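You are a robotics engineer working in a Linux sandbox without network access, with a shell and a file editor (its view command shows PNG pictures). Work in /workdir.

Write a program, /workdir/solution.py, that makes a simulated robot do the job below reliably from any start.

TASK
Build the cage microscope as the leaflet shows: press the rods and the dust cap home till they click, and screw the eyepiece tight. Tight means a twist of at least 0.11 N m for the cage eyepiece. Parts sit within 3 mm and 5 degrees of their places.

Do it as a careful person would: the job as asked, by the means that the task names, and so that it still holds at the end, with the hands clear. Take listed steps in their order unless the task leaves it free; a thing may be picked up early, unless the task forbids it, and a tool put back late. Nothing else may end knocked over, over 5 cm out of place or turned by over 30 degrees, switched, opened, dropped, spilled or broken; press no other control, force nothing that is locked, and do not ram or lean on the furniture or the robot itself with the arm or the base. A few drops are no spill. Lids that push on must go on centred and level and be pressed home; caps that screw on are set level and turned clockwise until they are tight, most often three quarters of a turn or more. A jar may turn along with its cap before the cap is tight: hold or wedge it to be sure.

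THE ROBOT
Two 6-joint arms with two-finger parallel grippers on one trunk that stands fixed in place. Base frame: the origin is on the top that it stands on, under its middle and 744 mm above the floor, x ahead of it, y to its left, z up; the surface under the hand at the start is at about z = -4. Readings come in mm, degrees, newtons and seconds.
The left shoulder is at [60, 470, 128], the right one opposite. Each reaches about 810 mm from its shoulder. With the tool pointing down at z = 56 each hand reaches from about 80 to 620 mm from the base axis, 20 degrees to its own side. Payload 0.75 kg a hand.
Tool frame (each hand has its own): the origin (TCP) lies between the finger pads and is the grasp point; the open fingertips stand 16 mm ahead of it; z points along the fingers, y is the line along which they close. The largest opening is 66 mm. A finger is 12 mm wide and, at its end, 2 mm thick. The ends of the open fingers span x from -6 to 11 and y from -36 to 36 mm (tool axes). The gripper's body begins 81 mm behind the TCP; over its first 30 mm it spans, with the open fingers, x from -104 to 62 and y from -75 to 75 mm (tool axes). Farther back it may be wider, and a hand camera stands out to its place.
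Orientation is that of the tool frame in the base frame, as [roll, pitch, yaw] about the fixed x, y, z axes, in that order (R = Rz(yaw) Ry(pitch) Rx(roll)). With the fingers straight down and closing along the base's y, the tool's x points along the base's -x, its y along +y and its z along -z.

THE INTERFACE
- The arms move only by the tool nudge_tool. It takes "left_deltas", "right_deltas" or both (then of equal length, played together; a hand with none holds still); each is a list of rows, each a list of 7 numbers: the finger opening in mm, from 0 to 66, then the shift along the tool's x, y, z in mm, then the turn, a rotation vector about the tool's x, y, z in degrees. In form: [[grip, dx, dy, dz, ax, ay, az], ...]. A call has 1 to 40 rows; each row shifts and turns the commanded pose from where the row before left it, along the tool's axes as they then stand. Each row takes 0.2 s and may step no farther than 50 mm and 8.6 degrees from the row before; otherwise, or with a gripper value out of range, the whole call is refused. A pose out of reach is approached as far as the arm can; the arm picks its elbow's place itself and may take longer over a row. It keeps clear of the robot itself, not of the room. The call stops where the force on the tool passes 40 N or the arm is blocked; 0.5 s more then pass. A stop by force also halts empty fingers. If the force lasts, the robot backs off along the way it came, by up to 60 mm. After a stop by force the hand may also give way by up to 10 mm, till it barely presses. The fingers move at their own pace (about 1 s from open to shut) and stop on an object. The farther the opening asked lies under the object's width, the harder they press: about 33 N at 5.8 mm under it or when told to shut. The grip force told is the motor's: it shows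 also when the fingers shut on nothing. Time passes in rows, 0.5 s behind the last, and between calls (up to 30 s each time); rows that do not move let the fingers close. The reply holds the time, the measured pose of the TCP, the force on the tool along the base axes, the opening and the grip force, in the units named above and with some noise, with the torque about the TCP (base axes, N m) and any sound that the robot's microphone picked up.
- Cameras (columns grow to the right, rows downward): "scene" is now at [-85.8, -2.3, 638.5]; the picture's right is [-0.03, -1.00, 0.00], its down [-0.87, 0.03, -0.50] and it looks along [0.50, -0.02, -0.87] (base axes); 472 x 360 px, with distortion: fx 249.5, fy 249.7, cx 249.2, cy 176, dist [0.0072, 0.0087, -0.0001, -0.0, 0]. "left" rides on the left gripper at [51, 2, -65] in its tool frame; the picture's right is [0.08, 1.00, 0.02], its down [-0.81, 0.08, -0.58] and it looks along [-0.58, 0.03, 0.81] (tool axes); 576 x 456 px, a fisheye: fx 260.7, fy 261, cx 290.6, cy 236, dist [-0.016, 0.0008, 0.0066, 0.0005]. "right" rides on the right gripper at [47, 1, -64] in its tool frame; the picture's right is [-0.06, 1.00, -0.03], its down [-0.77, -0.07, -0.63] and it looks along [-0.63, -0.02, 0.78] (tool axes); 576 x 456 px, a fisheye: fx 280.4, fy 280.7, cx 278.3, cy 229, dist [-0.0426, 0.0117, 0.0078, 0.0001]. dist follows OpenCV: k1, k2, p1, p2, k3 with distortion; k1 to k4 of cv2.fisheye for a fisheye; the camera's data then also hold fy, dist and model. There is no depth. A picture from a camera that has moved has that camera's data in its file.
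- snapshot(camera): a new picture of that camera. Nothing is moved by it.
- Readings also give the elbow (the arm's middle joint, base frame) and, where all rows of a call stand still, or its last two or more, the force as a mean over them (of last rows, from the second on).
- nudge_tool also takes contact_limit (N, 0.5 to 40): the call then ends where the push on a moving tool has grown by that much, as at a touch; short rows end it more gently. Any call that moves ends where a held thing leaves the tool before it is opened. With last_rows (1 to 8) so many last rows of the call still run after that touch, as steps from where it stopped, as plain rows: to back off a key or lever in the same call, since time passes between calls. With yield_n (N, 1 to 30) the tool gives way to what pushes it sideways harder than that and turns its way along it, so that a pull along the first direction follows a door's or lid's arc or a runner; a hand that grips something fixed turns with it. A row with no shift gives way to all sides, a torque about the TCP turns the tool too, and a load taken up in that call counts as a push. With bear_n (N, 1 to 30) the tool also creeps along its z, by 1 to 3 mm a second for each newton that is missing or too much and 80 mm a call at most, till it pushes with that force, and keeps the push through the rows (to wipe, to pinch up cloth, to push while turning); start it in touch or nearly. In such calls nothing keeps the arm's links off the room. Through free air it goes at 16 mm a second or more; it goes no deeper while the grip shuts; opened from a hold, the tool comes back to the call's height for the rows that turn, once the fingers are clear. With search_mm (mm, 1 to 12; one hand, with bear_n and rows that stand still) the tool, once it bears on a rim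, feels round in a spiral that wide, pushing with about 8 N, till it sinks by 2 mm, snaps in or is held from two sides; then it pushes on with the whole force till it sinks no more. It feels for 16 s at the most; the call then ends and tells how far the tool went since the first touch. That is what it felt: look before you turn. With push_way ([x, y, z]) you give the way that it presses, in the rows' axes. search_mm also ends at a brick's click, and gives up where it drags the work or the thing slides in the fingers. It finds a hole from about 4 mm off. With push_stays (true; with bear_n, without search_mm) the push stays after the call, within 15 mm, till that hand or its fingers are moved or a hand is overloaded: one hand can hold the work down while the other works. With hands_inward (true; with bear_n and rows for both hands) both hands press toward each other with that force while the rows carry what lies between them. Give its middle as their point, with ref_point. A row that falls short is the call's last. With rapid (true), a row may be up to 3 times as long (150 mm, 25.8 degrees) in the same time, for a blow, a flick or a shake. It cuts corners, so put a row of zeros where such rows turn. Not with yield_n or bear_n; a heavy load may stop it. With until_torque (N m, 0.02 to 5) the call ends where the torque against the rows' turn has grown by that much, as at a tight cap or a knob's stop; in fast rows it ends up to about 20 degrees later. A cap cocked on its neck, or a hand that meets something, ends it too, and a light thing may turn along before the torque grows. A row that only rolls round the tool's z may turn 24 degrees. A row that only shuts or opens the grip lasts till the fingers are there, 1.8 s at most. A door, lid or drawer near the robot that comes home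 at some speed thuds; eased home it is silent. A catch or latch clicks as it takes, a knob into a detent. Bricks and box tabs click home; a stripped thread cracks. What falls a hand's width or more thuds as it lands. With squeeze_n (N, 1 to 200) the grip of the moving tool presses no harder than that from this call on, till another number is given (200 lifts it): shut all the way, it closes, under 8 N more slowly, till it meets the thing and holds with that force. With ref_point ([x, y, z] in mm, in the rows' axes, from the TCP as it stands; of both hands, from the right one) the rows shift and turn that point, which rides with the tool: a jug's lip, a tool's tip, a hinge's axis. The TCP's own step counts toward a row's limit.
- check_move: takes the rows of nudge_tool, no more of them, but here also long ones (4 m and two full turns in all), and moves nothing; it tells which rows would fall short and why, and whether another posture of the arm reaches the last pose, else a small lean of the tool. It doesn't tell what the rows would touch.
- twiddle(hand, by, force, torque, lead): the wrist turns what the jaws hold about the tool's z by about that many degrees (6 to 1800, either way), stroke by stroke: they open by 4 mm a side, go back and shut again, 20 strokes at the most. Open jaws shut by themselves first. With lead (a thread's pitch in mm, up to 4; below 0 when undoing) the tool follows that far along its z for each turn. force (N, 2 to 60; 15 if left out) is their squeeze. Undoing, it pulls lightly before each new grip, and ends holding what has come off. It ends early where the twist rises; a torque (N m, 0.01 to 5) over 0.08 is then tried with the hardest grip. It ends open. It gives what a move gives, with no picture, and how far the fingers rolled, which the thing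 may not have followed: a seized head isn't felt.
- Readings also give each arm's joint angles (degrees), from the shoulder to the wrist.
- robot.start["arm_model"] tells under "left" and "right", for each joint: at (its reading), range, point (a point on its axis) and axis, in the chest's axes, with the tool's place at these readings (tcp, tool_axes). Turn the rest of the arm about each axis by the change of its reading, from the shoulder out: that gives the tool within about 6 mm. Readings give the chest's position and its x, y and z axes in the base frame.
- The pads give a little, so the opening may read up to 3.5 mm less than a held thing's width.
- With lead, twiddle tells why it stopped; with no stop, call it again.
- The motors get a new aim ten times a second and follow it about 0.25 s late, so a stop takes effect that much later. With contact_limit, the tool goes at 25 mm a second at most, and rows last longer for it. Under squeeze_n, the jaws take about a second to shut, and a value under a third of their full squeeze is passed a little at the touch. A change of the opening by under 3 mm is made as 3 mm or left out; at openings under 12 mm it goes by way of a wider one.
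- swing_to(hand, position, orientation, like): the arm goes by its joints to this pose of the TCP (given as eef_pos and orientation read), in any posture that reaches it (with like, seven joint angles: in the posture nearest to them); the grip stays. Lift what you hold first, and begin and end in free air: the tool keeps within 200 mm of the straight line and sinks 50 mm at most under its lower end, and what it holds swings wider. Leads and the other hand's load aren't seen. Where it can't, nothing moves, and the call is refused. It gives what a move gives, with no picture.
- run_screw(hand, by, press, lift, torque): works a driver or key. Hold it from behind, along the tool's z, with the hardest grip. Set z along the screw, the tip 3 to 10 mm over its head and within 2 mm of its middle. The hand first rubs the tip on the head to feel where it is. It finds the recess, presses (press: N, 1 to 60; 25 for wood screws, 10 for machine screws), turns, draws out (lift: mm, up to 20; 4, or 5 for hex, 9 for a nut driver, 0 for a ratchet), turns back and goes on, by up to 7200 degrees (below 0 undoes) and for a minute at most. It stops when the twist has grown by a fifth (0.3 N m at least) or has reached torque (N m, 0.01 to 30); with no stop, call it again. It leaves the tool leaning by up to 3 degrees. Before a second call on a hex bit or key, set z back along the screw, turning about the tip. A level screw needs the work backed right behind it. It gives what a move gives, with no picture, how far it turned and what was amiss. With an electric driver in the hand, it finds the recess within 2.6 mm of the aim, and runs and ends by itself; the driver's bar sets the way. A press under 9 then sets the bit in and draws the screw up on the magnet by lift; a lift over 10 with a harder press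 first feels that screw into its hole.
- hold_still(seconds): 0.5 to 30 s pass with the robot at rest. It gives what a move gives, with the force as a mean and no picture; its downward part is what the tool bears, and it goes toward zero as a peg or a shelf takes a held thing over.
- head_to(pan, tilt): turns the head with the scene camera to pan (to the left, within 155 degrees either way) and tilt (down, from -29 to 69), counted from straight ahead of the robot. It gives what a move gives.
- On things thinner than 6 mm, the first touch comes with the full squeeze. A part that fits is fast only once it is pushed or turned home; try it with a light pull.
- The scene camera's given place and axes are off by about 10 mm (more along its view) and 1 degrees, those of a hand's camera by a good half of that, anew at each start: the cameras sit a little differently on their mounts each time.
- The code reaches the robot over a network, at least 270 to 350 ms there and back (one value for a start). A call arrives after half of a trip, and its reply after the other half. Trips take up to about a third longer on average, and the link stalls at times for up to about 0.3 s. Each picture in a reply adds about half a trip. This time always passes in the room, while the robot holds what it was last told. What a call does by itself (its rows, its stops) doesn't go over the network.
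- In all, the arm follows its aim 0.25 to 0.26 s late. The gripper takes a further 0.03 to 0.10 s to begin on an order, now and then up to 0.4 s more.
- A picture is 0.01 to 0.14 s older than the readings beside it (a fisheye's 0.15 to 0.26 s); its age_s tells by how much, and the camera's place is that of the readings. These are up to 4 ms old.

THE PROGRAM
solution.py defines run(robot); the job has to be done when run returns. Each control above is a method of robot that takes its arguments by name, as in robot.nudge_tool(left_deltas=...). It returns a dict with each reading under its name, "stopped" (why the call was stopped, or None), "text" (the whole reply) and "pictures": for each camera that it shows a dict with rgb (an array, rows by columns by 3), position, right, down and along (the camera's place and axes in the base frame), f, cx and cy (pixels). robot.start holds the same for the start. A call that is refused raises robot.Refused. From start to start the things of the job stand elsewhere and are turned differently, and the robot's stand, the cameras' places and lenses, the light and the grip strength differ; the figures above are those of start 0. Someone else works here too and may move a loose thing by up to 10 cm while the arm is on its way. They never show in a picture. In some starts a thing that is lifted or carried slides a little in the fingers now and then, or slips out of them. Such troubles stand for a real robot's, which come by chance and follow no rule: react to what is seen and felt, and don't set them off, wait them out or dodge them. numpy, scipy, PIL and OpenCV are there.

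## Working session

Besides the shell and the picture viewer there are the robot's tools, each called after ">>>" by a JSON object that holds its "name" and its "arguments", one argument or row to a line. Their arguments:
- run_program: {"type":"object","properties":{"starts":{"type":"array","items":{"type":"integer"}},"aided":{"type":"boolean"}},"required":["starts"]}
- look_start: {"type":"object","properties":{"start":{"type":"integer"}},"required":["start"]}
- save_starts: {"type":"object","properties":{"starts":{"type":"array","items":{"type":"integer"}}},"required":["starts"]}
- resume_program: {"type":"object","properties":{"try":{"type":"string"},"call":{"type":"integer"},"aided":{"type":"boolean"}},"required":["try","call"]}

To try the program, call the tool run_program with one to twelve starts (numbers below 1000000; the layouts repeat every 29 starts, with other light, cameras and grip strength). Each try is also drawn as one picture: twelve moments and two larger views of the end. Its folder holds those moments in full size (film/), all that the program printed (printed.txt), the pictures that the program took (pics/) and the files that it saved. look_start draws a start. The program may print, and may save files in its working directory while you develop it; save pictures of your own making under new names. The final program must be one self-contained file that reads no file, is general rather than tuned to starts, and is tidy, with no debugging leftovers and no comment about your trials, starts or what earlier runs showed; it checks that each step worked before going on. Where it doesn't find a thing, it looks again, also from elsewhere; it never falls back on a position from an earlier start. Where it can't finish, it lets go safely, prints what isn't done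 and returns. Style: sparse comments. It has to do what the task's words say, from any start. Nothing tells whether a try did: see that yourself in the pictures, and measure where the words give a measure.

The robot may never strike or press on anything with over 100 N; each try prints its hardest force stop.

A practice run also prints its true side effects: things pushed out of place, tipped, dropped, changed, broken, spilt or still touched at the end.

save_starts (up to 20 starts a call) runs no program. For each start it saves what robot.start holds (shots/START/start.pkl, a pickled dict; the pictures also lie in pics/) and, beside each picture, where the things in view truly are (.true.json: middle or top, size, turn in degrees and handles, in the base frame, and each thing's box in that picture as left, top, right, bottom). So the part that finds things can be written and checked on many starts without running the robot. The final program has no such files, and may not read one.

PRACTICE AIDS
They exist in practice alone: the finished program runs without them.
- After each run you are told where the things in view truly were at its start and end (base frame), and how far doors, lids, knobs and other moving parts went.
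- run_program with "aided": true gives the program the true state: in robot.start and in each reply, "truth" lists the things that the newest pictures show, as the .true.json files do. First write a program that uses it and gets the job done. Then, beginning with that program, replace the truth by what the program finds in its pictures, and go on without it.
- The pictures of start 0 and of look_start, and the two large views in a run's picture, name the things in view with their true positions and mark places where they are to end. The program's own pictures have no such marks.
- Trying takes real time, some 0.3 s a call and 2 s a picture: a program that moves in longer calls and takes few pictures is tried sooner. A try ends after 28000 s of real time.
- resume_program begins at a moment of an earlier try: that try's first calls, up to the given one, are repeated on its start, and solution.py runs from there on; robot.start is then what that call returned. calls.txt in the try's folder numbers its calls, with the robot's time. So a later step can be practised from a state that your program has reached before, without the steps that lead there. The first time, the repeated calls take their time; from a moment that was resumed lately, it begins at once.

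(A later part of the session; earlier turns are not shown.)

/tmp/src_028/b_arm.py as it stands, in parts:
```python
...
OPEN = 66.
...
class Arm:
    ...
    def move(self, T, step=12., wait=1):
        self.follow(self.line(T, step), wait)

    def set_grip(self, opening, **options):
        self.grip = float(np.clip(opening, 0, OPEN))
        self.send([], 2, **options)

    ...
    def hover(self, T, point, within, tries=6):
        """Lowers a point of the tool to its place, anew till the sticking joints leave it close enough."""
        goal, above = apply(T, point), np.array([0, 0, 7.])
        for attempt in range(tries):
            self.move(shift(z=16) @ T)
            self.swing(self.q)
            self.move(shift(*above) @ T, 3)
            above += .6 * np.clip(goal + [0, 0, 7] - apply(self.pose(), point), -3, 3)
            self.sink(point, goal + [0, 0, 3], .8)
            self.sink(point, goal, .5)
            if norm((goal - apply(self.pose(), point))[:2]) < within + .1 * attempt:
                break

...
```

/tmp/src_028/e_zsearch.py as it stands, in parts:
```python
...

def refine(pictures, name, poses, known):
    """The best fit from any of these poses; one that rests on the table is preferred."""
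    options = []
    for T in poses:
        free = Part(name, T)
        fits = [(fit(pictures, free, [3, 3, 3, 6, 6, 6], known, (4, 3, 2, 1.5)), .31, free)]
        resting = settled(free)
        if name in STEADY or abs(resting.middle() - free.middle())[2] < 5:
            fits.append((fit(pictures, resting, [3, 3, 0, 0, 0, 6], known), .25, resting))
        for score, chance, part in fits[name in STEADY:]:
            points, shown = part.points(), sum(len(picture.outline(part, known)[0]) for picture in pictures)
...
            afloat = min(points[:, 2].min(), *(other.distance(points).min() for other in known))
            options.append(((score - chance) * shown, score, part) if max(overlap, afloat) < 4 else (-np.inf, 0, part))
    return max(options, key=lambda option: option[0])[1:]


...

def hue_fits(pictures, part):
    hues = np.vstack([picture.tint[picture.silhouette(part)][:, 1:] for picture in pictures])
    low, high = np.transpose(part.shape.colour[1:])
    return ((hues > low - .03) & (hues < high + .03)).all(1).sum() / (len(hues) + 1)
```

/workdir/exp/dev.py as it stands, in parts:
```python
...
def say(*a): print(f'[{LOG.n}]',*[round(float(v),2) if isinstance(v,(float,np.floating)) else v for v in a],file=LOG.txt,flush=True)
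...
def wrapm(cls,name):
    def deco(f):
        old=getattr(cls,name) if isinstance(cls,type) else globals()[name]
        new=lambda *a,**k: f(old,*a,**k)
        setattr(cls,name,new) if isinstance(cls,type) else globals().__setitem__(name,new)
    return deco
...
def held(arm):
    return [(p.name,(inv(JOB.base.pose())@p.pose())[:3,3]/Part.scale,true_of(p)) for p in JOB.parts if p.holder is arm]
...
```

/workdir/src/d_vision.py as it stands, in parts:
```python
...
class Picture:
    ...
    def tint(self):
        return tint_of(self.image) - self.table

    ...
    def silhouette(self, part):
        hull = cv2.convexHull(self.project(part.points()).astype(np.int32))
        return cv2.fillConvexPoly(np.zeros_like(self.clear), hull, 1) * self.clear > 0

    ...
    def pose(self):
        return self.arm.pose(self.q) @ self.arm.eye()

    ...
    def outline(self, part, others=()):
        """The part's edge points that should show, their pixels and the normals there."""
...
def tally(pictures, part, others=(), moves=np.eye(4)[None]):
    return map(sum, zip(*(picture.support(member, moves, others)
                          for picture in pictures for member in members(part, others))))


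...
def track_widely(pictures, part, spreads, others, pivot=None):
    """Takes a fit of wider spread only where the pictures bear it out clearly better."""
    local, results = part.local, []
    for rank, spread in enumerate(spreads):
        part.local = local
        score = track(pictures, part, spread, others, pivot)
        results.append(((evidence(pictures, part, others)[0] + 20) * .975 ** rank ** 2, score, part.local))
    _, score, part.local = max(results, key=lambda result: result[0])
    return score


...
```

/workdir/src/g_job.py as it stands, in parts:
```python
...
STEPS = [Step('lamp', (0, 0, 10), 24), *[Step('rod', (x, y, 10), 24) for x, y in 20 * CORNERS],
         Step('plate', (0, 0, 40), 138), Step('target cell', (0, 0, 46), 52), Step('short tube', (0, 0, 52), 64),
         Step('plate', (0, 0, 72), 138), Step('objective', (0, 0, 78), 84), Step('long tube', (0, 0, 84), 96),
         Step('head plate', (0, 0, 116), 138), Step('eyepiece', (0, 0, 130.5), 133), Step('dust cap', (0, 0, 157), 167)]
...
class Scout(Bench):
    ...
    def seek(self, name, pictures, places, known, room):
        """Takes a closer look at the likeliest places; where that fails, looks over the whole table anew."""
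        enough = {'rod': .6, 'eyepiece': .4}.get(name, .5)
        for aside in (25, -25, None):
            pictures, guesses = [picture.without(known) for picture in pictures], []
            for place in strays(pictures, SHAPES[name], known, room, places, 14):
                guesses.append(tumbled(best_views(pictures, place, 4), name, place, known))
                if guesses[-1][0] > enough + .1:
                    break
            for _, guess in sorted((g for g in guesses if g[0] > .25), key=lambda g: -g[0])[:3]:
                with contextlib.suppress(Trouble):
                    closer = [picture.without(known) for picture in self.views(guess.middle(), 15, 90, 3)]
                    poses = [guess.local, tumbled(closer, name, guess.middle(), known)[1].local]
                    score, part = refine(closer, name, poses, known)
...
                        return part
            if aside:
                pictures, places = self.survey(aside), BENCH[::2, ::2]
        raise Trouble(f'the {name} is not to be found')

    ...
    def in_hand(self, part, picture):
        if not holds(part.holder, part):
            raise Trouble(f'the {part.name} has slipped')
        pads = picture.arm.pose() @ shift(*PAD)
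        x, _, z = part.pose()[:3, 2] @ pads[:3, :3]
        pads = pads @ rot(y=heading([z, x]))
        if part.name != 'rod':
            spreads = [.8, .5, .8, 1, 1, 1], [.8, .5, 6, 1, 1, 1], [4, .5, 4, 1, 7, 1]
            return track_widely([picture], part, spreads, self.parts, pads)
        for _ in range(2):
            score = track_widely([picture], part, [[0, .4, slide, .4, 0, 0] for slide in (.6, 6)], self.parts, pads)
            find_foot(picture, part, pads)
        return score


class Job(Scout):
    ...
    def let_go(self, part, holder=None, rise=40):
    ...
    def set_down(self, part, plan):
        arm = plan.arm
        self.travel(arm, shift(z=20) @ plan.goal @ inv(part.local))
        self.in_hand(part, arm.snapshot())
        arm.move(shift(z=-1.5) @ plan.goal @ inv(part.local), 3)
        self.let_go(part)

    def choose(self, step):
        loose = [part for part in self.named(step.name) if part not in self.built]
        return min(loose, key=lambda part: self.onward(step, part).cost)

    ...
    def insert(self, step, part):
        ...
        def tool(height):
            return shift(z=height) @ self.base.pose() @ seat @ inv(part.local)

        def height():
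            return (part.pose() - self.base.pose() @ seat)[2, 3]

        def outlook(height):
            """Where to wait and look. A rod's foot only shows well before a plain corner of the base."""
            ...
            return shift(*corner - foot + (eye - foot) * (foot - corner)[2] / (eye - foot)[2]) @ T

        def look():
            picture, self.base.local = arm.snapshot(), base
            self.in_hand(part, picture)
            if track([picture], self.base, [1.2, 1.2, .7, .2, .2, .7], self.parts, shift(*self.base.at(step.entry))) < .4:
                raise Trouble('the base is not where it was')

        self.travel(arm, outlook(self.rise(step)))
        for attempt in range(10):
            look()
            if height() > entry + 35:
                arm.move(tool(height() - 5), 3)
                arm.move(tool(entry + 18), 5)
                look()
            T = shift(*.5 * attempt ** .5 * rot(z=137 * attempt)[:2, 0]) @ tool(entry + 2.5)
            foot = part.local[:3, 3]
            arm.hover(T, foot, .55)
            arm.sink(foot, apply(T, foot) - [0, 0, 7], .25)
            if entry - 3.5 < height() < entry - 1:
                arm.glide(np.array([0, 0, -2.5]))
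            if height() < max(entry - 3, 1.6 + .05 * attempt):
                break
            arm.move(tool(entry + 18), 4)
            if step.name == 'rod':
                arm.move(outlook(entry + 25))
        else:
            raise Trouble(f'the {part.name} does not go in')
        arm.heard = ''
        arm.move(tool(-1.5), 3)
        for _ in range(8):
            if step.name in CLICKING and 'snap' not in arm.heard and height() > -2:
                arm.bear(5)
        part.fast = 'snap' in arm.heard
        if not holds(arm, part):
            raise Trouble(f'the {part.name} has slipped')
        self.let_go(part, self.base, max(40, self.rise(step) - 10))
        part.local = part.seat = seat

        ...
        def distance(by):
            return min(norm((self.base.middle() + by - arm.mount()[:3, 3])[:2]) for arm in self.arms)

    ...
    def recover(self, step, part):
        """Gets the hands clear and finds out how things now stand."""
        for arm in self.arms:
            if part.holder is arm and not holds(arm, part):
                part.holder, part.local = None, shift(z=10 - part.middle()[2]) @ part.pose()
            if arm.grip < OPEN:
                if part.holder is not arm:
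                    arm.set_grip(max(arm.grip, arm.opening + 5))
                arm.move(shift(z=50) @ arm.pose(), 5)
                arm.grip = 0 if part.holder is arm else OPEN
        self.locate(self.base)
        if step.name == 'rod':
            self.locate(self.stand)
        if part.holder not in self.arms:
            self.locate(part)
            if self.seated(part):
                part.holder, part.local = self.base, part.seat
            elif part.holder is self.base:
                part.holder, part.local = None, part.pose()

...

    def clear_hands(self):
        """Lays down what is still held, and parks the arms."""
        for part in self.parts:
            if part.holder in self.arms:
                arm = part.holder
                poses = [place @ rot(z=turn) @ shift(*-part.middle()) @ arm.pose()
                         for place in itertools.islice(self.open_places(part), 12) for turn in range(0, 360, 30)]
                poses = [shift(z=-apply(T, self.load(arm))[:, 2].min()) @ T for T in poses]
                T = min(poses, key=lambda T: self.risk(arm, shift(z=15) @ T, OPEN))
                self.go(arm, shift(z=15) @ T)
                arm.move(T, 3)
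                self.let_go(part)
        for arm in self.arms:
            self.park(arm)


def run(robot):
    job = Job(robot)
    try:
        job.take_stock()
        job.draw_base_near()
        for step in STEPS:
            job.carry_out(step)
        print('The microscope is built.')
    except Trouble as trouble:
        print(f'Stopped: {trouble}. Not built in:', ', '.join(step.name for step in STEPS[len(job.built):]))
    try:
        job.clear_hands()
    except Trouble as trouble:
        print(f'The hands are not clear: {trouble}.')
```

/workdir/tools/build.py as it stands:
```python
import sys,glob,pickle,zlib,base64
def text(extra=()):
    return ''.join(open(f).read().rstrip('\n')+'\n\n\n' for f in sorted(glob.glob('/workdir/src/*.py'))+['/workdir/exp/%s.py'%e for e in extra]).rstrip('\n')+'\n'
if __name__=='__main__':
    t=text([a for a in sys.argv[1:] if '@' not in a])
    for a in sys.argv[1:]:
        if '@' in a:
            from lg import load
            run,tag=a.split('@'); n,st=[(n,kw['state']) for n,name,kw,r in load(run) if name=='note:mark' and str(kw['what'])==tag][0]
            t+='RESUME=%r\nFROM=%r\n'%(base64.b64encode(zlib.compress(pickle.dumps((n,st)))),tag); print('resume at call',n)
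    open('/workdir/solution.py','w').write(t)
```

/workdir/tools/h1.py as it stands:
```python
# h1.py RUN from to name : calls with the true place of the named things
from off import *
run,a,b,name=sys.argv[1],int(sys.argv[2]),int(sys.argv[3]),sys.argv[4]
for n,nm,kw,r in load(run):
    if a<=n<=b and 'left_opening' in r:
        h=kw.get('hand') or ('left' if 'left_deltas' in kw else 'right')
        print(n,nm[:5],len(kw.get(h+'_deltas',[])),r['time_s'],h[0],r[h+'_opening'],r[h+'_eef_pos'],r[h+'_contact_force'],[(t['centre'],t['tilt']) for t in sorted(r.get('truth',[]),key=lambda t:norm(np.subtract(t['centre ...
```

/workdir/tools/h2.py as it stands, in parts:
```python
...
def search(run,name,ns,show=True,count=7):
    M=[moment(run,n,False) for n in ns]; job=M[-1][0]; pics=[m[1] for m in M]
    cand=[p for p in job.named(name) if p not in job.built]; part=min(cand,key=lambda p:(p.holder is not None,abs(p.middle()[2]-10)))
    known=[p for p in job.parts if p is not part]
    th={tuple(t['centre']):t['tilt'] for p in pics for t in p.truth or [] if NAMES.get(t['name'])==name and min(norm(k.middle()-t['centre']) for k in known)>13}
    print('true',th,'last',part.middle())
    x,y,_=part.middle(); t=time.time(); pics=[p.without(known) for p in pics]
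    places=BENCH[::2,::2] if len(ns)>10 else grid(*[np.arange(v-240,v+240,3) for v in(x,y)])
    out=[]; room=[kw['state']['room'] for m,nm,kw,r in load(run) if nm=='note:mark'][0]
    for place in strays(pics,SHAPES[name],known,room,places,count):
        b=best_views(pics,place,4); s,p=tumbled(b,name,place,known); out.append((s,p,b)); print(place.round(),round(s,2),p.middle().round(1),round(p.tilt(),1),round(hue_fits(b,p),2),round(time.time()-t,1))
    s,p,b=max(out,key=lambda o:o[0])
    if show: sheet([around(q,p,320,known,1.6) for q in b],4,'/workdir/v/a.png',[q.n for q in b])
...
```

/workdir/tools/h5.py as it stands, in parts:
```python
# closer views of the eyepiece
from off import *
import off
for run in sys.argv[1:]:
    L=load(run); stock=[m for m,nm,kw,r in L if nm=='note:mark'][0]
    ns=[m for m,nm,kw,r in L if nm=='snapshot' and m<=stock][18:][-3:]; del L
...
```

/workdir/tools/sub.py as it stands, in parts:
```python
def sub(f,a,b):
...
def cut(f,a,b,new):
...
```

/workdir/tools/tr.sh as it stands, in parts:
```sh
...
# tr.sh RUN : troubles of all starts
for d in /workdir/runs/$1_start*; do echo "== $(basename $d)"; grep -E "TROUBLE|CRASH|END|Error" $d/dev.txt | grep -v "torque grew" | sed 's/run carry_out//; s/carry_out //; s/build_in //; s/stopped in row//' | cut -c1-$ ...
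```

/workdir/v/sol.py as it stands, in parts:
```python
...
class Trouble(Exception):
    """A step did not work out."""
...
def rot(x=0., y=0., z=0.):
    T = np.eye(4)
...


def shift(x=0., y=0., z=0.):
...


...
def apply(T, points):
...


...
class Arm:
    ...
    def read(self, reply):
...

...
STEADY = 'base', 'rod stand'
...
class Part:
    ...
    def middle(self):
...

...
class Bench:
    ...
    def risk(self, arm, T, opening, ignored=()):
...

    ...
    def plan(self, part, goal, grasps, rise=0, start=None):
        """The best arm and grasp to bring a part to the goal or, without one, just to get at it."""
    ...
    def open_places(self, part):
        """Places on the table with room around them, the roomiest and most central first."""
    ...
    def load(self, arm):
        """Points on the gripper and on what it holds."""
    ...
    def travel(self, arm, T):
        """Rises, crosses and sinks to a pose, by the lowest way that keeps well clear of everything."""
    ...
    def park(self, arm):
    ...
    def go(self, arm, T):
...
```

```bash
cd /workdir/tools; c(){ awk -F'[][]' "\$2>=$2 && \$2<=$3" ../runs/$1/dev.txt | cut -c1-${4:-150}; }; c 028_start12 715 760 | grep -v "fit base"; python3 h1.py /workdir/runs/028_start12 737 741 "head" | cut -c1-150; echo; c 028_start7 801 925 | grep -vE "fit base|nudge_tool" | tail -32;  python3 h1.py /workdir/runs/028_start7 909 913 "objective" | cut -c1-150
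```

```text
[715] hover [-0.22  0.13 -0.04] [-0.13 -0.23 -0.64] 10
[716]   sink long tube [ 0.35 -0.48 91.97] ([392.0, 39.0, 94.0], -53.0, 1) [1.3 0.  2.7]
[717]   move long tube [ 0.71 -1.01 84.68] ([392.0, 40.0, 87.0], -52.0, 0) [-0.7  0.7  4.2]
[724] fit long tube  0.74 [-0.48  0.59  0.84] [-0.04 -0.31  0.  ]
[724] done long tube [ 0.29 -0.6  84.9 ] False ([392.0, 39.0, 87.0], -53.0, 0) ([392.0, 38.0, 5.0], 90.0, 0)
[724] ==== mark 11 real 1486
[724] take head plate left cost 5.52 lean 0 [ -29.   36.   79.   -2.   65. -141.] [ -51.   40.   50.   -2.   90. -147.] to [391.  40. 108.]
[732] fit head plate  0.82 [ 0.32 -0.45  0.29] [0.   0.   0.18]
[732] fit head plate  0.82 [ 0.32 -0.45  0.3 ] [0.   0.   0.18]
[737] hover [-0.65  0.36  0.33] [-0.01  0.08  0.06] 5
[738] fit head plate  0.8 [0.22 0.04 0.09] [ 0.    0.   -0.07]
[738] fit head plate  0.8 [0.22 0.04 0.1 ] [ 0.    0.   -0.07]
[740]    ! nudge_tool {'stopped': 'stopped in row 7 (left hand): the held thing left the tool; the commanded pose is now the measured one', 'stopped i
[740] TROUBLE stopped in row 7 (left hand): the held thing left the tool; the commanded pose is now the measured o < take move follow send command
737 nudge 3 1507.0 l 66.0 [489.2, 220.5, 13.1] [1.8, -1.3, 2.7] [([491.0, 217.0, 2.0], 0)]
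739 nudge 2 1509.5 l 49.8 [488.6, 220.3, 12.0] [4.8, -2.5, 7.2] [([490.0, 216.0, 2.0], 0)]
740 nudge 7 1512.1 l 0.0 [490.3, 220.8, 47.2] [0.3, -0.3, 0.9] [([492.0, 217.0, 2.0], 0)]
741 nudge 2 1513.5 l 6.0 [490.5, 221.0, 47.2] [0.5, 0.8, 0.1] [([492.0, 217.0, 2.0], 0)]

[801] TROUBLE stopped in row 18 (right hand): the held thing left the tool; the commanded pose is now the measured < carry_out build_in insert travel 
[826] fit objective  0.03 [-0.84  0.71 -0.04] [-0.   0.   0.1]
[848]   tumbled objective [833, 841, 826, 820] 0.52 [ 208. -323.    9.] 180
[848]   tumbled objective [833, 820, 848, 826] 0.56 [ 264. -176.    9.] 180
[848]   tumbled objective [833, 820, 826, 841] 0.4 [275. -43.  12.] 90
[848]   tumbled objective [833, 848, 820, 826] 0.59 [ 385. -209.    9.] 180
[848]   tumbled objective [841, 833, 820, 848] 0.44 [307. -47.  10.] 131
[848]   tumbled objective [841, 833, 820, 848] 0.35 [326. -37.  12.] 90
[848]   tumbled objective [841, 820, 848, 833] 0.34 [346.   2.  12.] 101
[848]   tumbled objective [833, 841, 826, 820] 0.31 [ 150. -367.   12.] 90
[848]   tumbled objective [841, 833, 826, 820] 0.36 [ 257. -150.   16.] 119
[848]   tumbled objective [848, 826, 820, 841] 0.31 [ 538. -193.   12.] 90
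[848]   tumbled objective [848, 820, 826, 841] 0 [ 465. -316.   18.] 13
[848]   tumbled objective [841, 833, 820, 848] 0.26 [359. -23.  12.] 90
[848]   tumbled objective [820, 848, 833, 841] 0.44 [344.  33.  12.] 90
[848]   tumbled objective [826, 848, 820, 841] 0.3 [ 541. -182.    9.] 0
[864]   tumbled objective [852, 856, 864] 0.49 [ 386. -208.    9.] 180
[884]   tumbled objective [872, 876, 884] 0.47 [ 263. -174.    9.] 180
[899]   tumbled objective [891, 895, 899] 0.73 [ 207. -324.    9.] 180
[899] take objective right cost 16.39 lean -127 [ 78.  17. 133. -32.  73. 160.] [ 51.  33.  91.  19.  17. 156.] to [416.  -7.  12.]
[904] fit objective  0.7 [-0.23 -0.14 -1.56] [-0. -0.  0.]
[904] fit objective  0.7 [-0.22 -0.15 -1.57] [-0.  0.  0.]
[909] hover [-0.74  0.38  0.63] [-0.15 -0.19  0.33] 5
[910] fit objective  0.65 [-0.01  0.56  0.55] [ 0. -0. -0.]
[910] fit objective  0.65 [-0.02  0.58  0.55] [ 0.  0. -0.]
[912] TROUBLE stopped in row 7 (right hand): the held thing left the tool; the commanded pose is now the measured  < take move follow send command
[925] END 9 real 2154
909 nudge 5 1852.8 r 40.0 [197.5, -309.8, 6.0] [0.3, 0.9, 2.4] []
911 nudge 2 1855.0 r 22.0 [197.3, -310.0, 5.8] [0.5, 0.7, 2.4] [([217.0, -321.0, 6.0], 180)]
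912 nudge 7 1857.8 r 0.0 [199.2, -309.5, 41.4] [0.5, -0.8, 0.4] [([163.0, -360.0, 6.0], 0)]
913 nudge 4 1861.2 r 0.0 [201.1, -307.8, 100.2] [-0.1, 0.1, -4.5] [([163.0, -360.0, 6.0], 0)]
```

```bash
cd /workdir/tools && cat > /tmp/ed.py <<'EOF'
from sub import *
f='src/d_vision.py'
sub(f,"* .975 ** rank ** 2","* .93 ** rank")
f='src/b_arm.py'
sub(f,'''            if norm((goal - apply(self.pose(), point))[:2]) < within + .1 * attempt:
''','''            miss = apply(self.pose(), point) - goal
            if norm(miss[:2]) < within + .1 * attempt or miss[2] > 3:
''')
f='src/e_zsearch.py'
sub(f,'''            overlap = -min(points[:, 2].min(), *(other.distance(part.middle())[0] for other in known))
            afloat = min(points[:, 2].min(), *(other.distance(points).min() for other in known))
            options.append(((score - chance) * shown, score, part) if max(overlap, afloat) < 4 else (-np.inf, 0, part))
''','''            options.append(((score - chance) * shown, score, part) if plausible(pictures, part, known) else (-np.inf, 0, part))
''')
sub(f,'''            points, shown = part.points(), sum(len(picture.outline(part, known)[0]) for picture in pictures)
''','''            _, shown = tally(pictures, part, known)
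''')
cut(f,"def hue_fits",None,"")
sub(f,"def refine(",'''def plausible(pictures, part, known):
    """Whether the part rests on something, keeps out of the other parts and shows some of its colour."""
    points = part.points()
    gaps = {other: other.distance(points).min() for other in known}
    depths = [other.distance(part.middle())[0] if other.holder or other.name in STEADY else gaps[other] for other in known]
    hues = np.vstack([picture.tint[picture.silhouette(part)][:, 1:] for picture in pictures])
    low, high = np.transpose(part.shape.colour[1:])
    coloured = ((hues > low - .03) & (hues < high + .03)).all(1).sum() > .1 * len(hues)
    return coloured and min(points[:, 2].min(), *gaps.values()) < 4 and min(points[:, 2].min(), *depths) > -4


def refine(''')
f='src/g_job.py'
sub(f,"if score > enough and hue_fits(closer, part) > .1:","if score > enough:")
sub(f,"[4, .5, 4, 1, 7, 1]","[3, .5, 4, 1, 4, 1]")
sub(f,"self.travel(arm, shift(z=20) @ plan.goal","self.go(arm, shift(z=20) @ plan.goal")
sub(f,"self.travel(arm, outlook(","self.go(arm, outlook(")
sub(f,'''            if height() < max(entry - 3, 1.6 + .05 * attempt):
                break
''','''            if height() < max(entry - 3, 1.6 + .05 * attempt):
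                arm.heard = ''
                arm.move(tool(-1.5), 3)
                if height() < 6:
                    break
            if step.name == 'rod' and abs(height() - entry - .5) > 2:
                part.local = part.local @ shift(z=entry + .5 - height())
''')
sub(f,'''        arm.heard = ''
        arm.move(tool(-1.5), 3)
        for _ in range(8):''','''        for _ in range(8):''')
sub(f,'''                arm.grip = 0 if part.holder is arm else OPEN
''','''                arm.grip = 0 if part.holder is arm else OPEN
        if part.holder in self.arms and part.name != 'rod':
            self.lay_aside(part)
''')
cut(f,"    def clear_hands","def run(",'''    def clear_hands(self):
        for part in self.parts:
            if part.holder in self.arms:
                self.lay_aside(part)
        for arm in self.arms:
            self.park(arm)


''')
sub(f,"    def choose(self",'''    def lay_aside(self, part):
        arm = part.holder
        poses = [place @ rot(z=turn) @ shift(*-part.middle()) @ arm.pose()
                 for place in itertools.islice(self.open_places(part), 12) for turn in range(0, 360, 30)]
        poses = [shift(z=-apply(T, self.load(arm))[:, 2].min()) @ T for T in poses]
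        T = min(poses, key=lambda T: self.risk(arm, shift(z=15) @ T, OPEN))
        self.go(arm, shift(z=15) @ T)
        arm.move(T, 3)
        self.let_go(part)

    def choose(self''')
sub('tools/h2.py',",round(hue_fits(b,p),2)","")
open('/workdir/exp/e9.py','w').write('''
# practice only: the fingers let go on the way, to exercise the recovery
DROP={}
@wrapm(Job,'carry_out')
def _(old,job,step):
    if 'rng' not in DROP:
        r=DROP['rng']=np.random.default_rng(int(abs(job.arms[0].bracket[:3,3]).sum()*1000)+SALT)
        DROP['steps']=PICK(r); say('DROPS',DROP['steps'])
    DROP['armed']=STEPS.index(step) in DROP['steps']; DROP['leg']=DROP['rng'].choice([0,1,1,1,2]); old(job,step)
@wrapm(Arm,'follow')
def _(old,arm,way,*a,**k):
    if DROP.get('armed') and sys._getframe(2).f_code.co_name=='travel' and held(arm):
        DROP['leg']-=1
        if DROP['leg']<0:
            DROP['armed']=False; old(arm,way[:max(1,int(len(way)*DROP['rng'].random()))],0); say('DROPPING',held(arm))
            arm.set_grip(arm.opening+5); arm.set_grip(0); raise Trouble('let go on purpose')
    return old(arm,way,*a,**k)
SALT=0
def PICK(r): return [int(r.integers(1,5))]*(r.random()<.5)+r.choice([0,5,6,7,8,9,10,11,12,13],4,replace=False).tolist()
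''')
EOF
python3 - < /tmp/ed.py; python3 h2.py /workdir/runs/027_start27 rod 228,232,237,252 4;  python3 h2.py /workdir/runs/028_start7 objective 820,826,833,841,848 5; python3 h5.py /workdir/runs/027_start{1,26,27}; (timeout 560 python3 h7.py 0 4 > /tmp/a.txt 2>&1 &) ; sleep 3; timeout 560 python3 h7.py 1 4 > /tmp/b.txt 2>&1; sleep 10; grep -hE "^(\{|rod|obj)" /tmp/a.txt /tmp/b.txt; python3 build.py dev e8 e9
```

```text
true {(304.0, 122.0, 31.0): 84} last [313.27 179.86   3.2 ]
[358. 417.  27.] 0 [300.8 430.4  27.3] 89.1 2.7
[337. 141.   3.] 0.51 [235.3 164.9   3.2] 90.0 4.1
[316.  66.  27.] 0.72 [309.2 123.3  35.2] 86.5 5.4
[310. 183.  33.] 0.76 [306.7 121.2  39.3] 93.7 6.7
true {} last [ 312.06 -185.3     9.96]
[ 204. -326.    9.] 0.51 [ 207.8 -323.     8.5] 180.0 3.1
[ 261. -188.    9.] 0 [ 264.4 -178.5    7. ] 169.9 8.4
[276. -59.   9.] 0 [279.7 -55.8  21.5] 91.4 12.4
[ 375. -218.    9.] 0 [ 381.4 -210.3    8.5] 172.5 17.5
[306. -53.   9.] 0 [295.5 -41.6  26.6] 89.7 21.5
{'lamp': '8/9', 'rod': '5/21', 'short tube': '14/14', 'objective': '10/12', 'plate': '8/8', 'long tube': '7/8', 'eyepiece': '5/5', 'target cell': '6/6', 'dust cap': '1/3', 'head plate': '2/2'}
rod [('start12', 389, -1, 0, -5), ('start16', 261, 0, 1, -6), ('_start2', 135, 0, -1, 3), ('start21', 126, 1, 0, 6), ('start23', 135, 0, 1, -5), ('start26', 266, 0, -1, 6)]
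objective [('start21', 652, 1, 1, 1), ('_start7', 525, 2, -1, 17)]
{'rod': '5/21', 'plate': '14/14', 'short tube': '9/12', 'long tube': '11/14', 'target cell': '6/8', 'dust cap': '5/5', 'objective': '3/6', 'head plate': '3/3', 'lamp': '2/3', 'eyepiece': '2/2'}
rod [('start12', 192, 1, 0, 6), ('start13', 128, -1, 0, -6), ('_start2', 172, 0, -1, 5), ('start21', 166, 1, 0, 4), ('start26', 128, 0, -1, 5), ('start10', 153, -1, 2, 7)]
objective [('_start7', 528, 2, -1, 19)]Traceback (most recent call last):
  File "/workdir/tools/h5.py", line 11, in <module>
    print(run[-7:],ns,round(s,2),p.middle()-e.middle(),round(p.pose()[:3,2]@e.pose()[:3,2],3),round(hue_fits(closer,p),2),'reversed',round(s2,2),round(time.time()-t),flush=True); off._L.clear()
                                                                                                    ^^^^^^^^
NameError: name 'hue_fits' is not defined
```

```bash
cd /workdir/tools && sed -i 's/,round(hue_fits(closer,p),2)//' h5.py && python3 h5.py /workdir/runs/027_start{1,26,27}; python3 build.py dev e8 e9
```

```text
_start1 [71, 75] 0.54 [-0.   -0.02  0.  ] 1.0 reversed 0.32 1
start26 [70, 74] 0.54 [-0.01 -0.02  0.  ] 1.0 reversed 0.27 1
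start27 [76, 79] 0.61 [-0.01  0.01 -0.  ] 1.0 reversed 0.31 1
```

>>> {"name": "run_program", "arguments": {
  "starts": [11,14,15,17,18,19,20,22,24,25],
  "aided": true
}}

```text
start 11: the simulator could not run this start; take another

start 14: the program ran to its end; ended at 2760 s after 1238 calls; force stops 0; side effects: none; picture: runs/029_start14/film.png
truly, at the start (base frame, mm): cage base middle [319.0, 48.0, 10.0], turned 178.0 degrees; lamp puck middle [54.0, 80.0, 13.0], turned 8.0 degrees; cage plate middle [432.0, 23.0, 4.0], turned -99.0 degrees; target cell middle [150.0, 54.0, 7.0], turned -134.0 degrees; short spacer tube middle [335.0, -334.0, 8.0], turned 136.0 degrees; cage plate middle [311.0, -181.0, 4.0], turned -148.0 degrees; objective cell middle [245.0, -111.0, 7.0], turned 137.0 degrees; long spacer tube middle [174.0, -164.0, 14.0], turned 131.0 degrees; head plate middle [500.0, -172.0, 6.0], turned -44.0 degrees; cage rod middle [245.0, 212.0, 68.0], turned -106.0 degrees; cage rod middle [291.0, 201.0, 68.0], turned -74.0 degrees; cage rod middle [333.0, 184.0, 68.0], turned -146.0 degrees; cage rod middle [377.0, 171.0, 68.0], turned -137.0 degrees; cage eyepiece middle [423.0, 320.0, 13.0], turned 14.0 degrees; dust cap middle [518.0, -31.0, 5.0], turned -87.0 degrees; rod stand middle [313.0, 191.0, 12.0], turned -106.0 degrees
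truly, at the end (base frame, mm): cage base middle [319.0, 48.0, 10.0], turned 178.0 degrees; lamp puck middle [320.0, 49.0, 23.0], turned 174.0 degrees; cage plate middle [319.0, 49.0, 78.0], turned -91.0 degrees; cage plate middle [319.0, 49.0, 45.0], turned 178.0 degrees; long spacer tube middle [319.0, 49.0, 101.0], turned 98.0 degrees; head plate middle [319.0, 49.0, 126.0], turned -2.0 degrees; cage rod middle [339.0, 27.0, 74.0], turned 125.0 degrees; cage rod middle [298.0, 28.0, 74.0], turned 158.0 degrees; cage rod middle [299.0, 70.0, 74.0], turned -67.0 degrees; cage eyepiece middle [319.0, 49.0, 150.0], turned 99.0 degrees; dust cap middle [319.0, 49.0, 168.0], turned -160.0 degrees; expander lens middle [344.0, 494.0, 48.0], turned -88.0 degrees; steering mirror middle [281.0, 492.0, 48.0], turned -88.0 degrees; cube platform middle [409.0, 496.0, 35.0], turned -88.0 degrees; phase plate middle [364.0, 393.0, 24.0], turned -144.0 degrees; phase plate holder middle [212.0, 490.0, 34.0], turned -88.0 degrees
The microscope is built.

start 15: the simulator could not run this start; take another

start 17: the program ran to its end; ended at 572 s after 220 calls; force stops 0; side effects: none; picture: runs/029_start17/film.png
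truly, at the start (base frame, mm): cage base middle [338.0, -63.0, 4.0], turned 97.0 degrees; lamp puck middle [222.0, -29.0, 7.0], turned 124.0 degrees; cage plate middle [102.0, -83.0, -2.0], turned -73.0 degrees; target cell middle [384.0, 229.0, 1.0], turned 149.0 degrees; short spacer tube middle [440.0, 199.0, 2.0], turned -6.0 degrees; cage plate middle [444.0, 2.0, -2.0], turned 169.0 degrees; objective cell middle [496.0, -107.0, 1.0], turned 122.0 degrees; long spacer tube middle [219.0, -91.0, 8.0], turned 11.0 degrees; head plate middle [155.0, -323.0, 1.0], turned 141.0 degrees; cage rod middle [220.0, 43.0, 60.0], turned -74.0 degrees; cage rod middle [263.0, 55.0, 60.0], turned -74.0 degrees; cage rod middle [309.0, 67.0, 60.0], turned -105.0 degrees; cage rod middle [349.0, 76.0, 60.0], turned -108.0 degrees; cage eyepiece middle [422.0, -335.0, 7.0], turned 67.0 degrees; dust cap middle [554.0, 176.0, -1.0], turned 34.0 degrees; rod stand middle [286.0, 61.0, 6.0], turned -74.0 degrees
truly, at the end (base frame, mm): cage base middle [338.0, -63.0, 4.0], turned 97.0 degrees; lamp puck middle [252.0, 7.0, 5.0], turned 124.0 degrees; cage plate middle [102.0, -83.0, -2.0], turned -73.0 degrees; target cell middle [384.0, 229.0, 1.0], turned 149.0 degrees; short spacer tube middle [440.0, 199.0, 2.0], turned -6.0 degrees; cage plate middle [444.0, 2.0, -2.0], turned 169.0 degrees; objective cell middle [496.0, -107.0, 1.0], turned 122.0 degrees; long spacer tube middle [219.0, -91.0, 8.0], turned 11.0 degrees; head plate middle [155.0, -323.0, 1.0], turned 141.0 degrees; cage rod middle [220.0, 43.0, 60.0], turned -74.0 degrees; cage rod middle [263.0, 55.0, 60.0], turned -74.0 degrees; cage rod middle [309.0, 67.0, 60.0], turned -105.0 degrees; cage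 rod middle [349.0, 76.0, 60.0], turned -108.0 degrees; cage eyepiece middle [422.0, -335.0, 7.0], turned 67.0 degrees; dust cap middle [554.0, 176.0, -1.0], turned 34.0 degrees; steering mirror middle [366.0, 440.0, 43.0], turned -94.0 degrees
Stopped: the lamp cannot be reached. Not built in: lamp, rod, rod, rod, rod, plate, target cell, short tube, plate, objective, long tube, head plate, eyepiece, dust cap

start 18: the program ran to its end; ended at 3458 s after 1464 calls; force stops 1, the hardest at 40 N; side effects: none; picture: runs/029_start18/film.png
truly, at the start (base frame, mm): cage base middle [265.0, 107.0, 9.0], turned -174.0 degrees; lamp puck middle [172.0, 82.0, 12.0], turned -124.0 degrees; cage plate middle [474.0, 334.0, 4.0], turned -40.0 degrees; target cell middle [121.0, 211.0, 6.0], turned -65.0 degrees; short spacer tube middle [441.0, -184.0, 7.0], turned -20.0 degrees; cage plate middle [423.0, 43.0, 4.0], turned 165.0 degrees; objective cell middle [476.0, -259.0, 6.0], turned -133.0 degrees; long spacer tube middle [350.0, -112.0, 13.0], turned 29.0 degrees; head plate middle [66.0, -217.0, 6.0], turned -4.0 degrees; cage rod middle [234.0, 273.0, 63.0], turned -119.0 degrees; cage rod middle [275.0, 264.0, 63.0], turned -105.0 degrees; cage rod middle [316.0, 253.0, 63.0], turned -105.0 degrees; cage rod middle [356.0, 239.0, 63.0], turned -135.0 degrees; cage eyepiece middle [241.0, -254.0, 12.0], turned 109.0 degrees; dust cap middle [65.0, -100.0, 5.0], turned -61.0 degrees; rod stand middle [296.0, 257.0, 11.0], turned -105.0 degrees
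truly, at the end (base frame, mm): cage base middle [265.0, 107.0, 9.0], turned -175.0 degrees; cage plate middle [265.0, 107.0, 73.0], turned -174.0 degrees; short spacer tube middle [266.0, 107.0, 57.0], turned -176.0 degrees; cage plate middle [265.0, 107.0, 42.0], turned 96.0 degrees; long spacer tube middle [265.0, 107.0, 94.0], turned -84.0 degrees; head plate middle [265.0, 107.0, 117.0], turned -85.0 degrees; cage rod middle [286.0, 90.0, 69.0], turned -72.0 degrees; cage rod middle [248.0, 86.0, 69.0], turned 179.0 degrees; cage rod middle [244.0, 124.0, 69.0], turned 102.0 degrees; cage rod middle [282.0, 128.0, 69.0], turned -160.0 degrees; cage eyepiece middle [265.0, 107.0, 139.0], turned -15.0 degrees; dust cap middle [265.0, 107.0, 155.0], turned -130.0 degrees; steering mirror middle [309.0, 548.0, 48.0], turned -109.0 degrees; expander lens middle [368.0, 528.0, 48.0], turned -109.0 degrees; cube platform middle [429.0, 507.0, 35.0], turned -109.0 degrees; phase plate middle [382.0, 429.0, 28.0], turned -43.0 degrees
The microscope is built.

start 19: the program ran to its end; ended at 2577 s after 1100 calls; force stops 0; side effects: none; picture: runs/029_start19/film.png
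truly, at the start (base frame, mm): cage base middle [296.0, -171.0, 4.0], turned 68.0 degrees; lamp puck middle [392.0, 76.0, 7.0], turned -7.0 degrees; cage plate middle [231.0, -449.0, -1.0], turned 74.0 degrees; target cell middle [259.0, 178.0, 2.0], turned -41.0 degrees; short spacer tube middle [398.0, -319.0, 2.0], turned 113.0 degrees; cage plate middle [105.0, -301.0, -1.0], turned -121.0 degrees; objective cell middle [45.0, -108.0, 2.0], turned 118.0 degrees; long spacer tube middle [417.0, -393.0, 8.0], turned -71.0 degrees; head plate middle [468.0, -165.0, 1.0], turned 74.0 degrees; cage rod middle [300.0, 9.0, 58.0], turned -92.0 degrees; cage rod middle [343.0, 6.0, 58.0], turned -79.0 degrees; cage rod middle [385.0, 6.0, 58.0], turned -39.0 degrees; cage rod middle [428.0, 3.0, 58.0], turned -65.0 degrees; cage eyepiece middle [199.0, -306.0, 7.0], turned 33.0 degrees; dust cap middle [196.0, -47.0, 0.0], turned 36.0 degrees; rod stand middle [365.0, 5.0, 6.0], turned -94.0 degrees
truly, at the end (base frame, mm): cage base middle [296.0, -171.0, 4.0], turned 68.0 degrees; cage plate middle [296.0, -171.0, 67.0], turned 158.0 degrees; short spacer tube middle [296.0, -171.0, 52.0], turned 136.0 degrees; cage plate middle [297.0, -171.0, 37.0], turned 68.0 degrees; long spacer tube middle [295.0, -172.0, 88.0], turned 117.0 degrees; head plate middle [296.0, -170.0, 112.0], turned -112.0 degrees; cage rod middle [286.0, -146.0, 64.0], turned 133.0 degrees; cage rod middle [271.0, -181.0, 64.0], turned 147.0 degrees; cage rod middle [307.0, -196.0, 64.0], turned 73.0 degrees; cage rod middle [321.0, -160.0, 64.0], turned 49.0 degrees; cage eyepiece middle [103.0, -337.0, 7.0], turned 32.0 degrees; dust cap middle [196.0, -47.0, 0.0], turned 36.0 degrees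; steering mirror middle [338.0, 383.0, 42.0], turned -103.0 degrees; expander lens middle [398.0, 369.0, 42.0], turned -103.0 degrees; phase plate holder middle [274.0, 398.0, 28.0], turned -103.0 degrees; post stand middle [367.0, 376.0, 7.0], turned -103.0 degrees
Stopped: the eyepiece cannot be reached. Not built in: eyepiece, dust cap

start 20: the program ran to its end; ended at 3121 s after 1419 calls; force stops 0; side effects: none; picture: runs/029_start20/film.png
truly, at the start (base frame, mm): cage base middle [306.0, -67.0, 12.0], turned -101.0 degrees; lamp puck middle [199.0, -288.0, 15.0], turned -81.0 degrees; cage plate middle [162.0, -185.0, 6.0], turned 132.0 degrees; target cell middle [432.0, 65.0, 9.0], turned -14.0 degrees; short spacer tube middle [201.0, 292.0, 10.0], turned 76.0 degrees; cage plate middle [321.0, -265.0, 6.0], turned 61.0 degrees; objective cell middle [447.0, -125.0, 9.0], turned 155.0 degrees; long spacer tube middle [197.0, 164.0, 16.0], turned -97.0 degrees; head plate middle [479.0, -45.0, 8.0], turned 126.0 degrees; cage rod middle [171.0, 81.0, 71.0], turned -138.0 degrees; cage rod middle [217.0, 73.0, 71.0], turned 78.0 degrees; cage rod middle [264.0, 64.0, 71.0], turned 162.0 degrees; cage rod middle [311.0, 55.0, 71.0], turned 75.0 degrees; cage eyepiece middle [485.0, -287.0, 15.0], turned -9.0 degrees; dust cap middle [439.0, 251.0, 7.0], turned -126.0 degrees; rod stand middle [241.0, 68.0, 14.0], turned -100.0 degrees
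truly, at the end (base frame, mm): cage base middle [306.0, -68.0, 12.0], turned -102.0 degrees; lamp puck middle [306.0, -68.0, 25.0], turned 59.0 degrees; cage plate middle [306.0, -67.0, 81.0], turned 168.0 degrees; short spacer tube middle [306.0, -68.0, 64.0], turned -160.0 degrees; cage plate middle [307.0, -67.0, 48.0], turned 78.0 degrees; long spacer tube middle [307.0, -68.0, 104.0], turned 12.0 degrees; head plate middle [306.0, -68.0, 130.0], turned 78.0 degrees; cage rod middle [331.0, -52.0, 77.0], turned 171.0 degrees; cage rod middle [282.0, -84.0, 77.0], turned 85.0 degrees; cage rod middle [323.0, -93.0, 77.0], turned 158.0 degrees; cage rod middle [290.0, -43.0, 77.0], turned 28.0 degrees; cage eyepiece middle [306.0, -68.0, 154.0], turned 114.0 degrees; dust cap middle [306.0, -68.0, 172.0], turned 71.0 degrees; steering mirror middle [286.0, 448.0, 47.0], turned -96.0 degrees; expander lens middle [344.0, 441.0, 47.0], turned -96.0 degrees; cube platform middle [405.0, 435.0, 35.0], turned -96.0 degrees
The microscope is built.

start 22: the simulator could not run this start; take another

start 24: the program ran to its end; ended at 2122 s after 812 calls; force stops 0; side effects: none; picture: runs/029_start24/film.png
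truly, at the start (base frame, mm): cage base middle [272.0, -11.0, 2.0], turned -94.0 degrees; lamp puck middle [132.0, -28.0, 5.0], turned 146.0 degrees; cage plate middle [471.0, -294.0, -4.0], turned 152.0 degrees; target cell middle [272.0, -244.0, -1.0], turned -87.0 degrees; short spacer tube middle [361.0, -64.0, 0.0], turned 139.0 degrees; cage plate middle [319.0, -370.0, -4.0], turned -64.0 degrees; objective cell middle [358.0, 311.0, -1.0], turned -141.0 degrees; long spacer tube middle [424.0, -133.0, 6.0], turned 161.0 degrees; head plate middle [393.0, -215.0, -1.0], turned -151.0 degrees; cage rod middle [250.0, 132.0, 56.0], turned -41.0 degrees; cage rod middle [295.0, 132.0, 56.0], turned -71.0 degrees; cage rod middle [337.0, 136.0, 56.0], turned 169.0 degrees; cage rod middle [380.0, 139.0, 56.0], turned -44.0 degrees; cage eyepiece middle [286.0, -180.0, 5.0], turned 22.0 degrees; dust cap middle [125.0, 36.0, -3.0], turned 121.0 degrees; rod stand middle [315.0, 135.0, 4.0], turned -87.0 degrees
truly, at the end (base frame, mm): cage base middle [272.0, -11.0, 2.0], turned -94.0 degrees; lamp puck middle [272.0, -11.0, 15.0], turned 122.0 degrees; cage plate middle [471.0, -294.0, -4.0], turned 152.0 degrees; target cell middle [272.0, -244.0, -1.0], turned -87.0 degrees; short spacer tube middle [361.0, -64.0, 0.0], turned 139.0 degrees; cage plate middle [319.0, -370.0, -4.0], turned -64.0 degrees; objective cell middle [358.0, 311.0, -1.0], turned -141.0 degrees; long spacer tube middle [424.0, -133.0, 6.0], turned 161.0 degrees; head plate middle [393.0, -215.0, -1.0], turned -151.0 degrees; cage rod middle [250.0, 132.0, 56.0], turned -41.0 degrees; cage rod middle [287.0, -28.0, 63.0], turned 97.0 degrees; cage rod middle [251.0, -28.0,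 62.0], turned -133.0 degrees; cage rod middle [254.0, 10.0, 62.0], turned -179.0 degrees; cage eyepiece middle [286.0, -180.0, 5.0], turned 22.0 degrees; dust cap middle [125.0, 36.0, -3.0], turned 121.0 degrees; steering mirror middle [333.0, 454.0, 40.0], turned -85.0 degrees
Stopped: the rod cannot be reached. Not built in: rod, rod, plate, target cell, short tube, plate, objective, long tube, head plate, eyepiece, dust cap

start 25: the simulator could not run this start; take another
```

```bash
cd /workdir/tools && cat > dr.sh <<'EOF'
#!/bin/bash
# dr.sh RUN : drops and what followed
for d in /workdir/runs/$1_start${2:-*}; do [ -f $d/dev.txt ] || continue; echo "== $(basename $d)"; python3 - $d/dev.txt <<'PY'
import sys,re
L=open(sys.argv[1]).read().split('\n'); on=False; last=None; prev=None
for l in L:
    if 'torque grew' in l or 'on purpose' in l or ' ! ' in l: continue
    if 'DROPPING' in l or 'TROUBLE' in l: on=True
    if 'tumbled' in l: last=l; continue
    if re.search('CRASH|END|Error',l) or on and re.search(r'DROPPING|TROUBLE|\] take |\] done',l):
        if last and on: print('   ',re.sub(r'\s+',' ',last.split(']',2)[2]))
        if 'DROPPING' in l: l=re.sub(r"\[\('([a-z ]+)'.*\]\), \(",r'\1 ',l)
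        if '] take' in l: l=re.sub(r' \[.*','',l)
        if '] done' in l: l=l.split(' [')[0]; on=False
        l=re.sub(r'stopped in row \d+ |; the commanded.*<|run |carry_out |build_in |follow send command|\(the readings.*<','',l)
        if l.split(']')[-1]!=prev: print(l[:120])
        prev=l.split(']')[-1]
    if '] take' in l or 'TROUBLE' in l or 'mark' in l: last=None
PY
done
EOF
bash dr.sh 029; ls ../runs/029_start11 ../runs/029_start15 2>&1 | head
```

```text
== 029_start11
[226] DROPPING rod [236.0, 148.0, 114.0], -140.0, 4))]
     0.75 [239. 143. 73.] 5
[296] take rod left cost 0.48 lean 12
[371] done rod
[470] DROPPING target cell [254.0, -25.0, 192.0], 178.0, 0))]
     0.2 [ 380. -143. 10.] 180
[797] TROUBLE the target cell is not to be found < recover locate seek
     0.21 [586. 112. 13.] 90
     0.23 [271. 538. 13.] 90
== 029_start14
[507] DROPPING short tube [335.0, -334.0, 58.0], 136.0, 0))]
[532] take short tube right cost 8.55 lean 58
[572] done short tube
[633] DROPPING objective [284.0, -47.0, 206.0], 125.0, 3))]
     0.7 [ 194. -205. 9.] 180
[696] take objective right cost 19.89 lean -127
[718] take objective right cost 10.65 lean 54
[805] done objective
[859] DROPPING head plate [413.0, -45.0, 75.0], 26.0, 16))]
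     0.82 [403. -40. 9.] 0
[924] take head plate right cost 5.06 lean 15
[958] done head plate
[1063] DROPPING dust cap [335.0, 47.0, 241.0], -4.0, 3))]
     0.78 [ 199. -220. 16.] 85
[1200] take dust cap right cost 3.73 lean 45
[1235] done dust cap
[1238] END 14 real 2598
== 029_start15
[94] TROUBLE the fingers are not at the lamp < fetch take
[119] take lamp right cost 4.22 lean 42
[136] DROPPING lamp [366.0, -57.0, 80.0], -153.0, 38))]
     0.9 [ 316. -170. 16.] 180
[191] take lamp right cost 14.63 lean 135
[213] take lamp right cost 4.96 lean 53
[240] take lamp right cost 2.9 lean 0
[274] done lamp
[483] DROPPING plate [213.0, -71.0, 197.0], 175.0, 1))]
     0.82 [209. -70. 32.] 1
[533] take plate right cost 6.22 lean 42
[564] done plate
[695] DROPPING objective [296.0, 169.0, 63.0], -68.0, 2))]
     0.75 [343. 194. 10.] 180
[747] take objective left cost 13.66 lean 135
[772] take objective right cost 9.1 lean -61
[837] TROUBLE the objective does not sit right < inspect
     0.17 [ 602. -641. 13.] 90
[1126] TROUBLE the objective is not to be found < recover locate seek
     0 [135. 25. 18.] 94
== 029_start17
[90] DROPPING lamp [221.0, -31.0, 58.0], 124.0, 0))]
     0.74 [259. 13. 12.] 90
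[145] TROUBLE the lamp cannot be reached < fetch feasible
[220] END 0 real 833
== 029_start18
[277] DROPPING plate [404.0, 67.0, 166.0], 141.0, 19))]
     0.87 [376. 106. 6.] 0
[341] take plate left cost 5.94 lean 30
[372] done plate
[396] DROPPING target cell [122.0, 211.0, 133.0], -64.0, 1))]
     0.79 [159. 50. 9.] 180
[450] take target cell right cost 19.65 lean 135
[482] take target cell left cost 9.36 lean 54
[488] TROUBLE the target cell is not where it was < fetch take confirm
     0.91 [240. -0. 9.] 0
[543] take target cell right cost 8.38 lean 54
[582] done target cell
[641] DROPPING plate [264.0, 107.0, 187.0], -174.0, 0))]
     0.76 [270. 111. 75.] 0
[735] done plate
[749] DROPPING objective [369.0, 15.0, 148.0], -57.0, 9))]
     0.59 [226. 36. 12.] 90
[805] take objective left cost 23.19 lean 54
[811] TROUBLE the objective is not where it was < fetch take confirm
     0.53 [226. 36. 12.] 90
[868] take objective left cost 22.77 lean 54
[992] TROUBLE (left hand): the force on the tool passed its limit at 40 N  sink glide send command
[1025] take objective left cost 8.29 lean 54
[1031] TROUBLE the objective is not where it was < fetch take confirm
     0.9 [348. -43. 9.] 0
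[1087] take objective left cost 8.51 lean 54
[1103] TROUBLE (left hand): the held thing left the tool insert go travel 
     0.55 [312. -10. 12.] 90
[1159] take objective right cost 12.57 lean 90
[1183] take objective right cost 12.06 lean 54
[1234] done objective
[1464] END 14 real 3693
== 029_start19
[198] TROUBLE the fingers are not at the rod < fetch take
[231] take rod right cost 0.47 lean 0
[270] done rod
[362] DROPPING plate [297.0, -171.0, 181.0], 68.0, 0))]
     0.76 [ 292. -172. 43.] 1
[430] done plate
[447] DROPPING target cell [269.0, -100.0, 190.0], -178.0, 41))]
     0.59 [ 199. -159. 12.] 90
[504] take target cell right cost 12.94 lean 54
[546] done target cell
[859] DROPPING eyepiece [200.0, -307.0, 116.0], 133.0, 90))]
     0.61 [ 99. -338. 14.] 90
[909] TROUBLE the eyepiece cannot be reached < fetch feasible
     0.58 [ 99. -339. 14.] 90
     0.61 [ 99. -338. 14.] 90
     0.57 [ 99. -338. 14.] 90
     0.56 [ 99. -339. 14.] 90
[1100] END 12 real 2973
== 029_start20
[90] DROPPING lamp [284.0, -104.0, 79.0], 111.0, 12))]
     0.86 [ 160. -337. 13.] 90
[135] take lamp right cost 10.43 lean 42
[189] done lamp
[338] DROPPING rod [341.0, -28.0, 122.0], -124.0, 0))]
     0.84 [561. 93. 9.] 88
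[402] take rod left cost 16.01 lean 45
[427] TROUBLE the rod is not where it was < fetch take confirm
     0.7 [ 304. -134. 26.] 66
[607] take rod right cost 8.42 lean 61
[693] done rod
[705] DROPPING plate [321.0, -266.0, 55.0], 61.0, 0))]
     0.89 [ 322. -266. 6.] 0
[751] take plate right cost 5.91 lean 42
[754] TROUBLE the plate is not where it was < fetch take confirm
     0.84 [ 244. -268. 6.] 0
[800] take plate right cost 6.36 lean 42
[843] done plate
[1019] DROPPING objective [446.0, -124.0, 57.0], 156.0, 0))]
     0.71 [ 517. -125. 9.] 180
[1079] take objective right cost 16.04 lean -135
[1117] take objective right cost 11.73 lean 54
[1169] done objective
[1242] DROPPING head plate [430.0, -37.0, 73.0], 117.0, 5))]
[1269] take head plate right cost 4.83 lean 15
[1308] done head plate
[1419] END 14 real 2856
== 029_start22
[378] DROPPING plate [273.0, -13.0, 185.0], -173.0, 0))]
     0.74 [275. -12. 44.] 0
[447] done plate
[665] DROPPING long tube [366.0, 118.0, 60.0], -45.0, 0))]
     0.86 [401. 152. 17.] 90
[729] take long tube left cost 9.93 lean -53
[794] done long tube
[865] DROPPING eyepiece [207.0, -117.0, 216.0], -89.0, 72))]
     0.33 [366. 423. 14.] 90
[1221] TROUBLE the eyepiece is not to be found < recover locate seek
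     0.24 [282. -59. 20.] 114
== 029_start24
[103] DROPPING lamp [157.0, -22.0, 65.0], 143.0, 0))]
[133] take lamp right cost 3.08 lean 0
[166] done lamp
[319] TROUBLE the rod is not fast < build_in
     0.62 [104. 363. 7.] 89
[517] TROUBLE the rod cannot be reached < fetch feasible
     0.64 [103. 363. 7.] 89
     0.63 [104. 363. 7.] 89
     0.67 [106. 363. 6.] 89
     0.71 [109. 364. 6.] 89
[812] END 3 real 2016
== 029_start25
[324] DROPPING plate [285.0, -168.0, 183.0], 130.0, 11))]
     0.26 [427. 329. 27.] 90
[628] TROUBLE the plate is not to be found < recover locate seek
     0.11 [ 171. -273. 27.] 90
../runs/029_start11:
dev.txt
log.pkl
pics
printed.txt
solution.py

../runs/029_start15:
dev.txt
log.pkl
```

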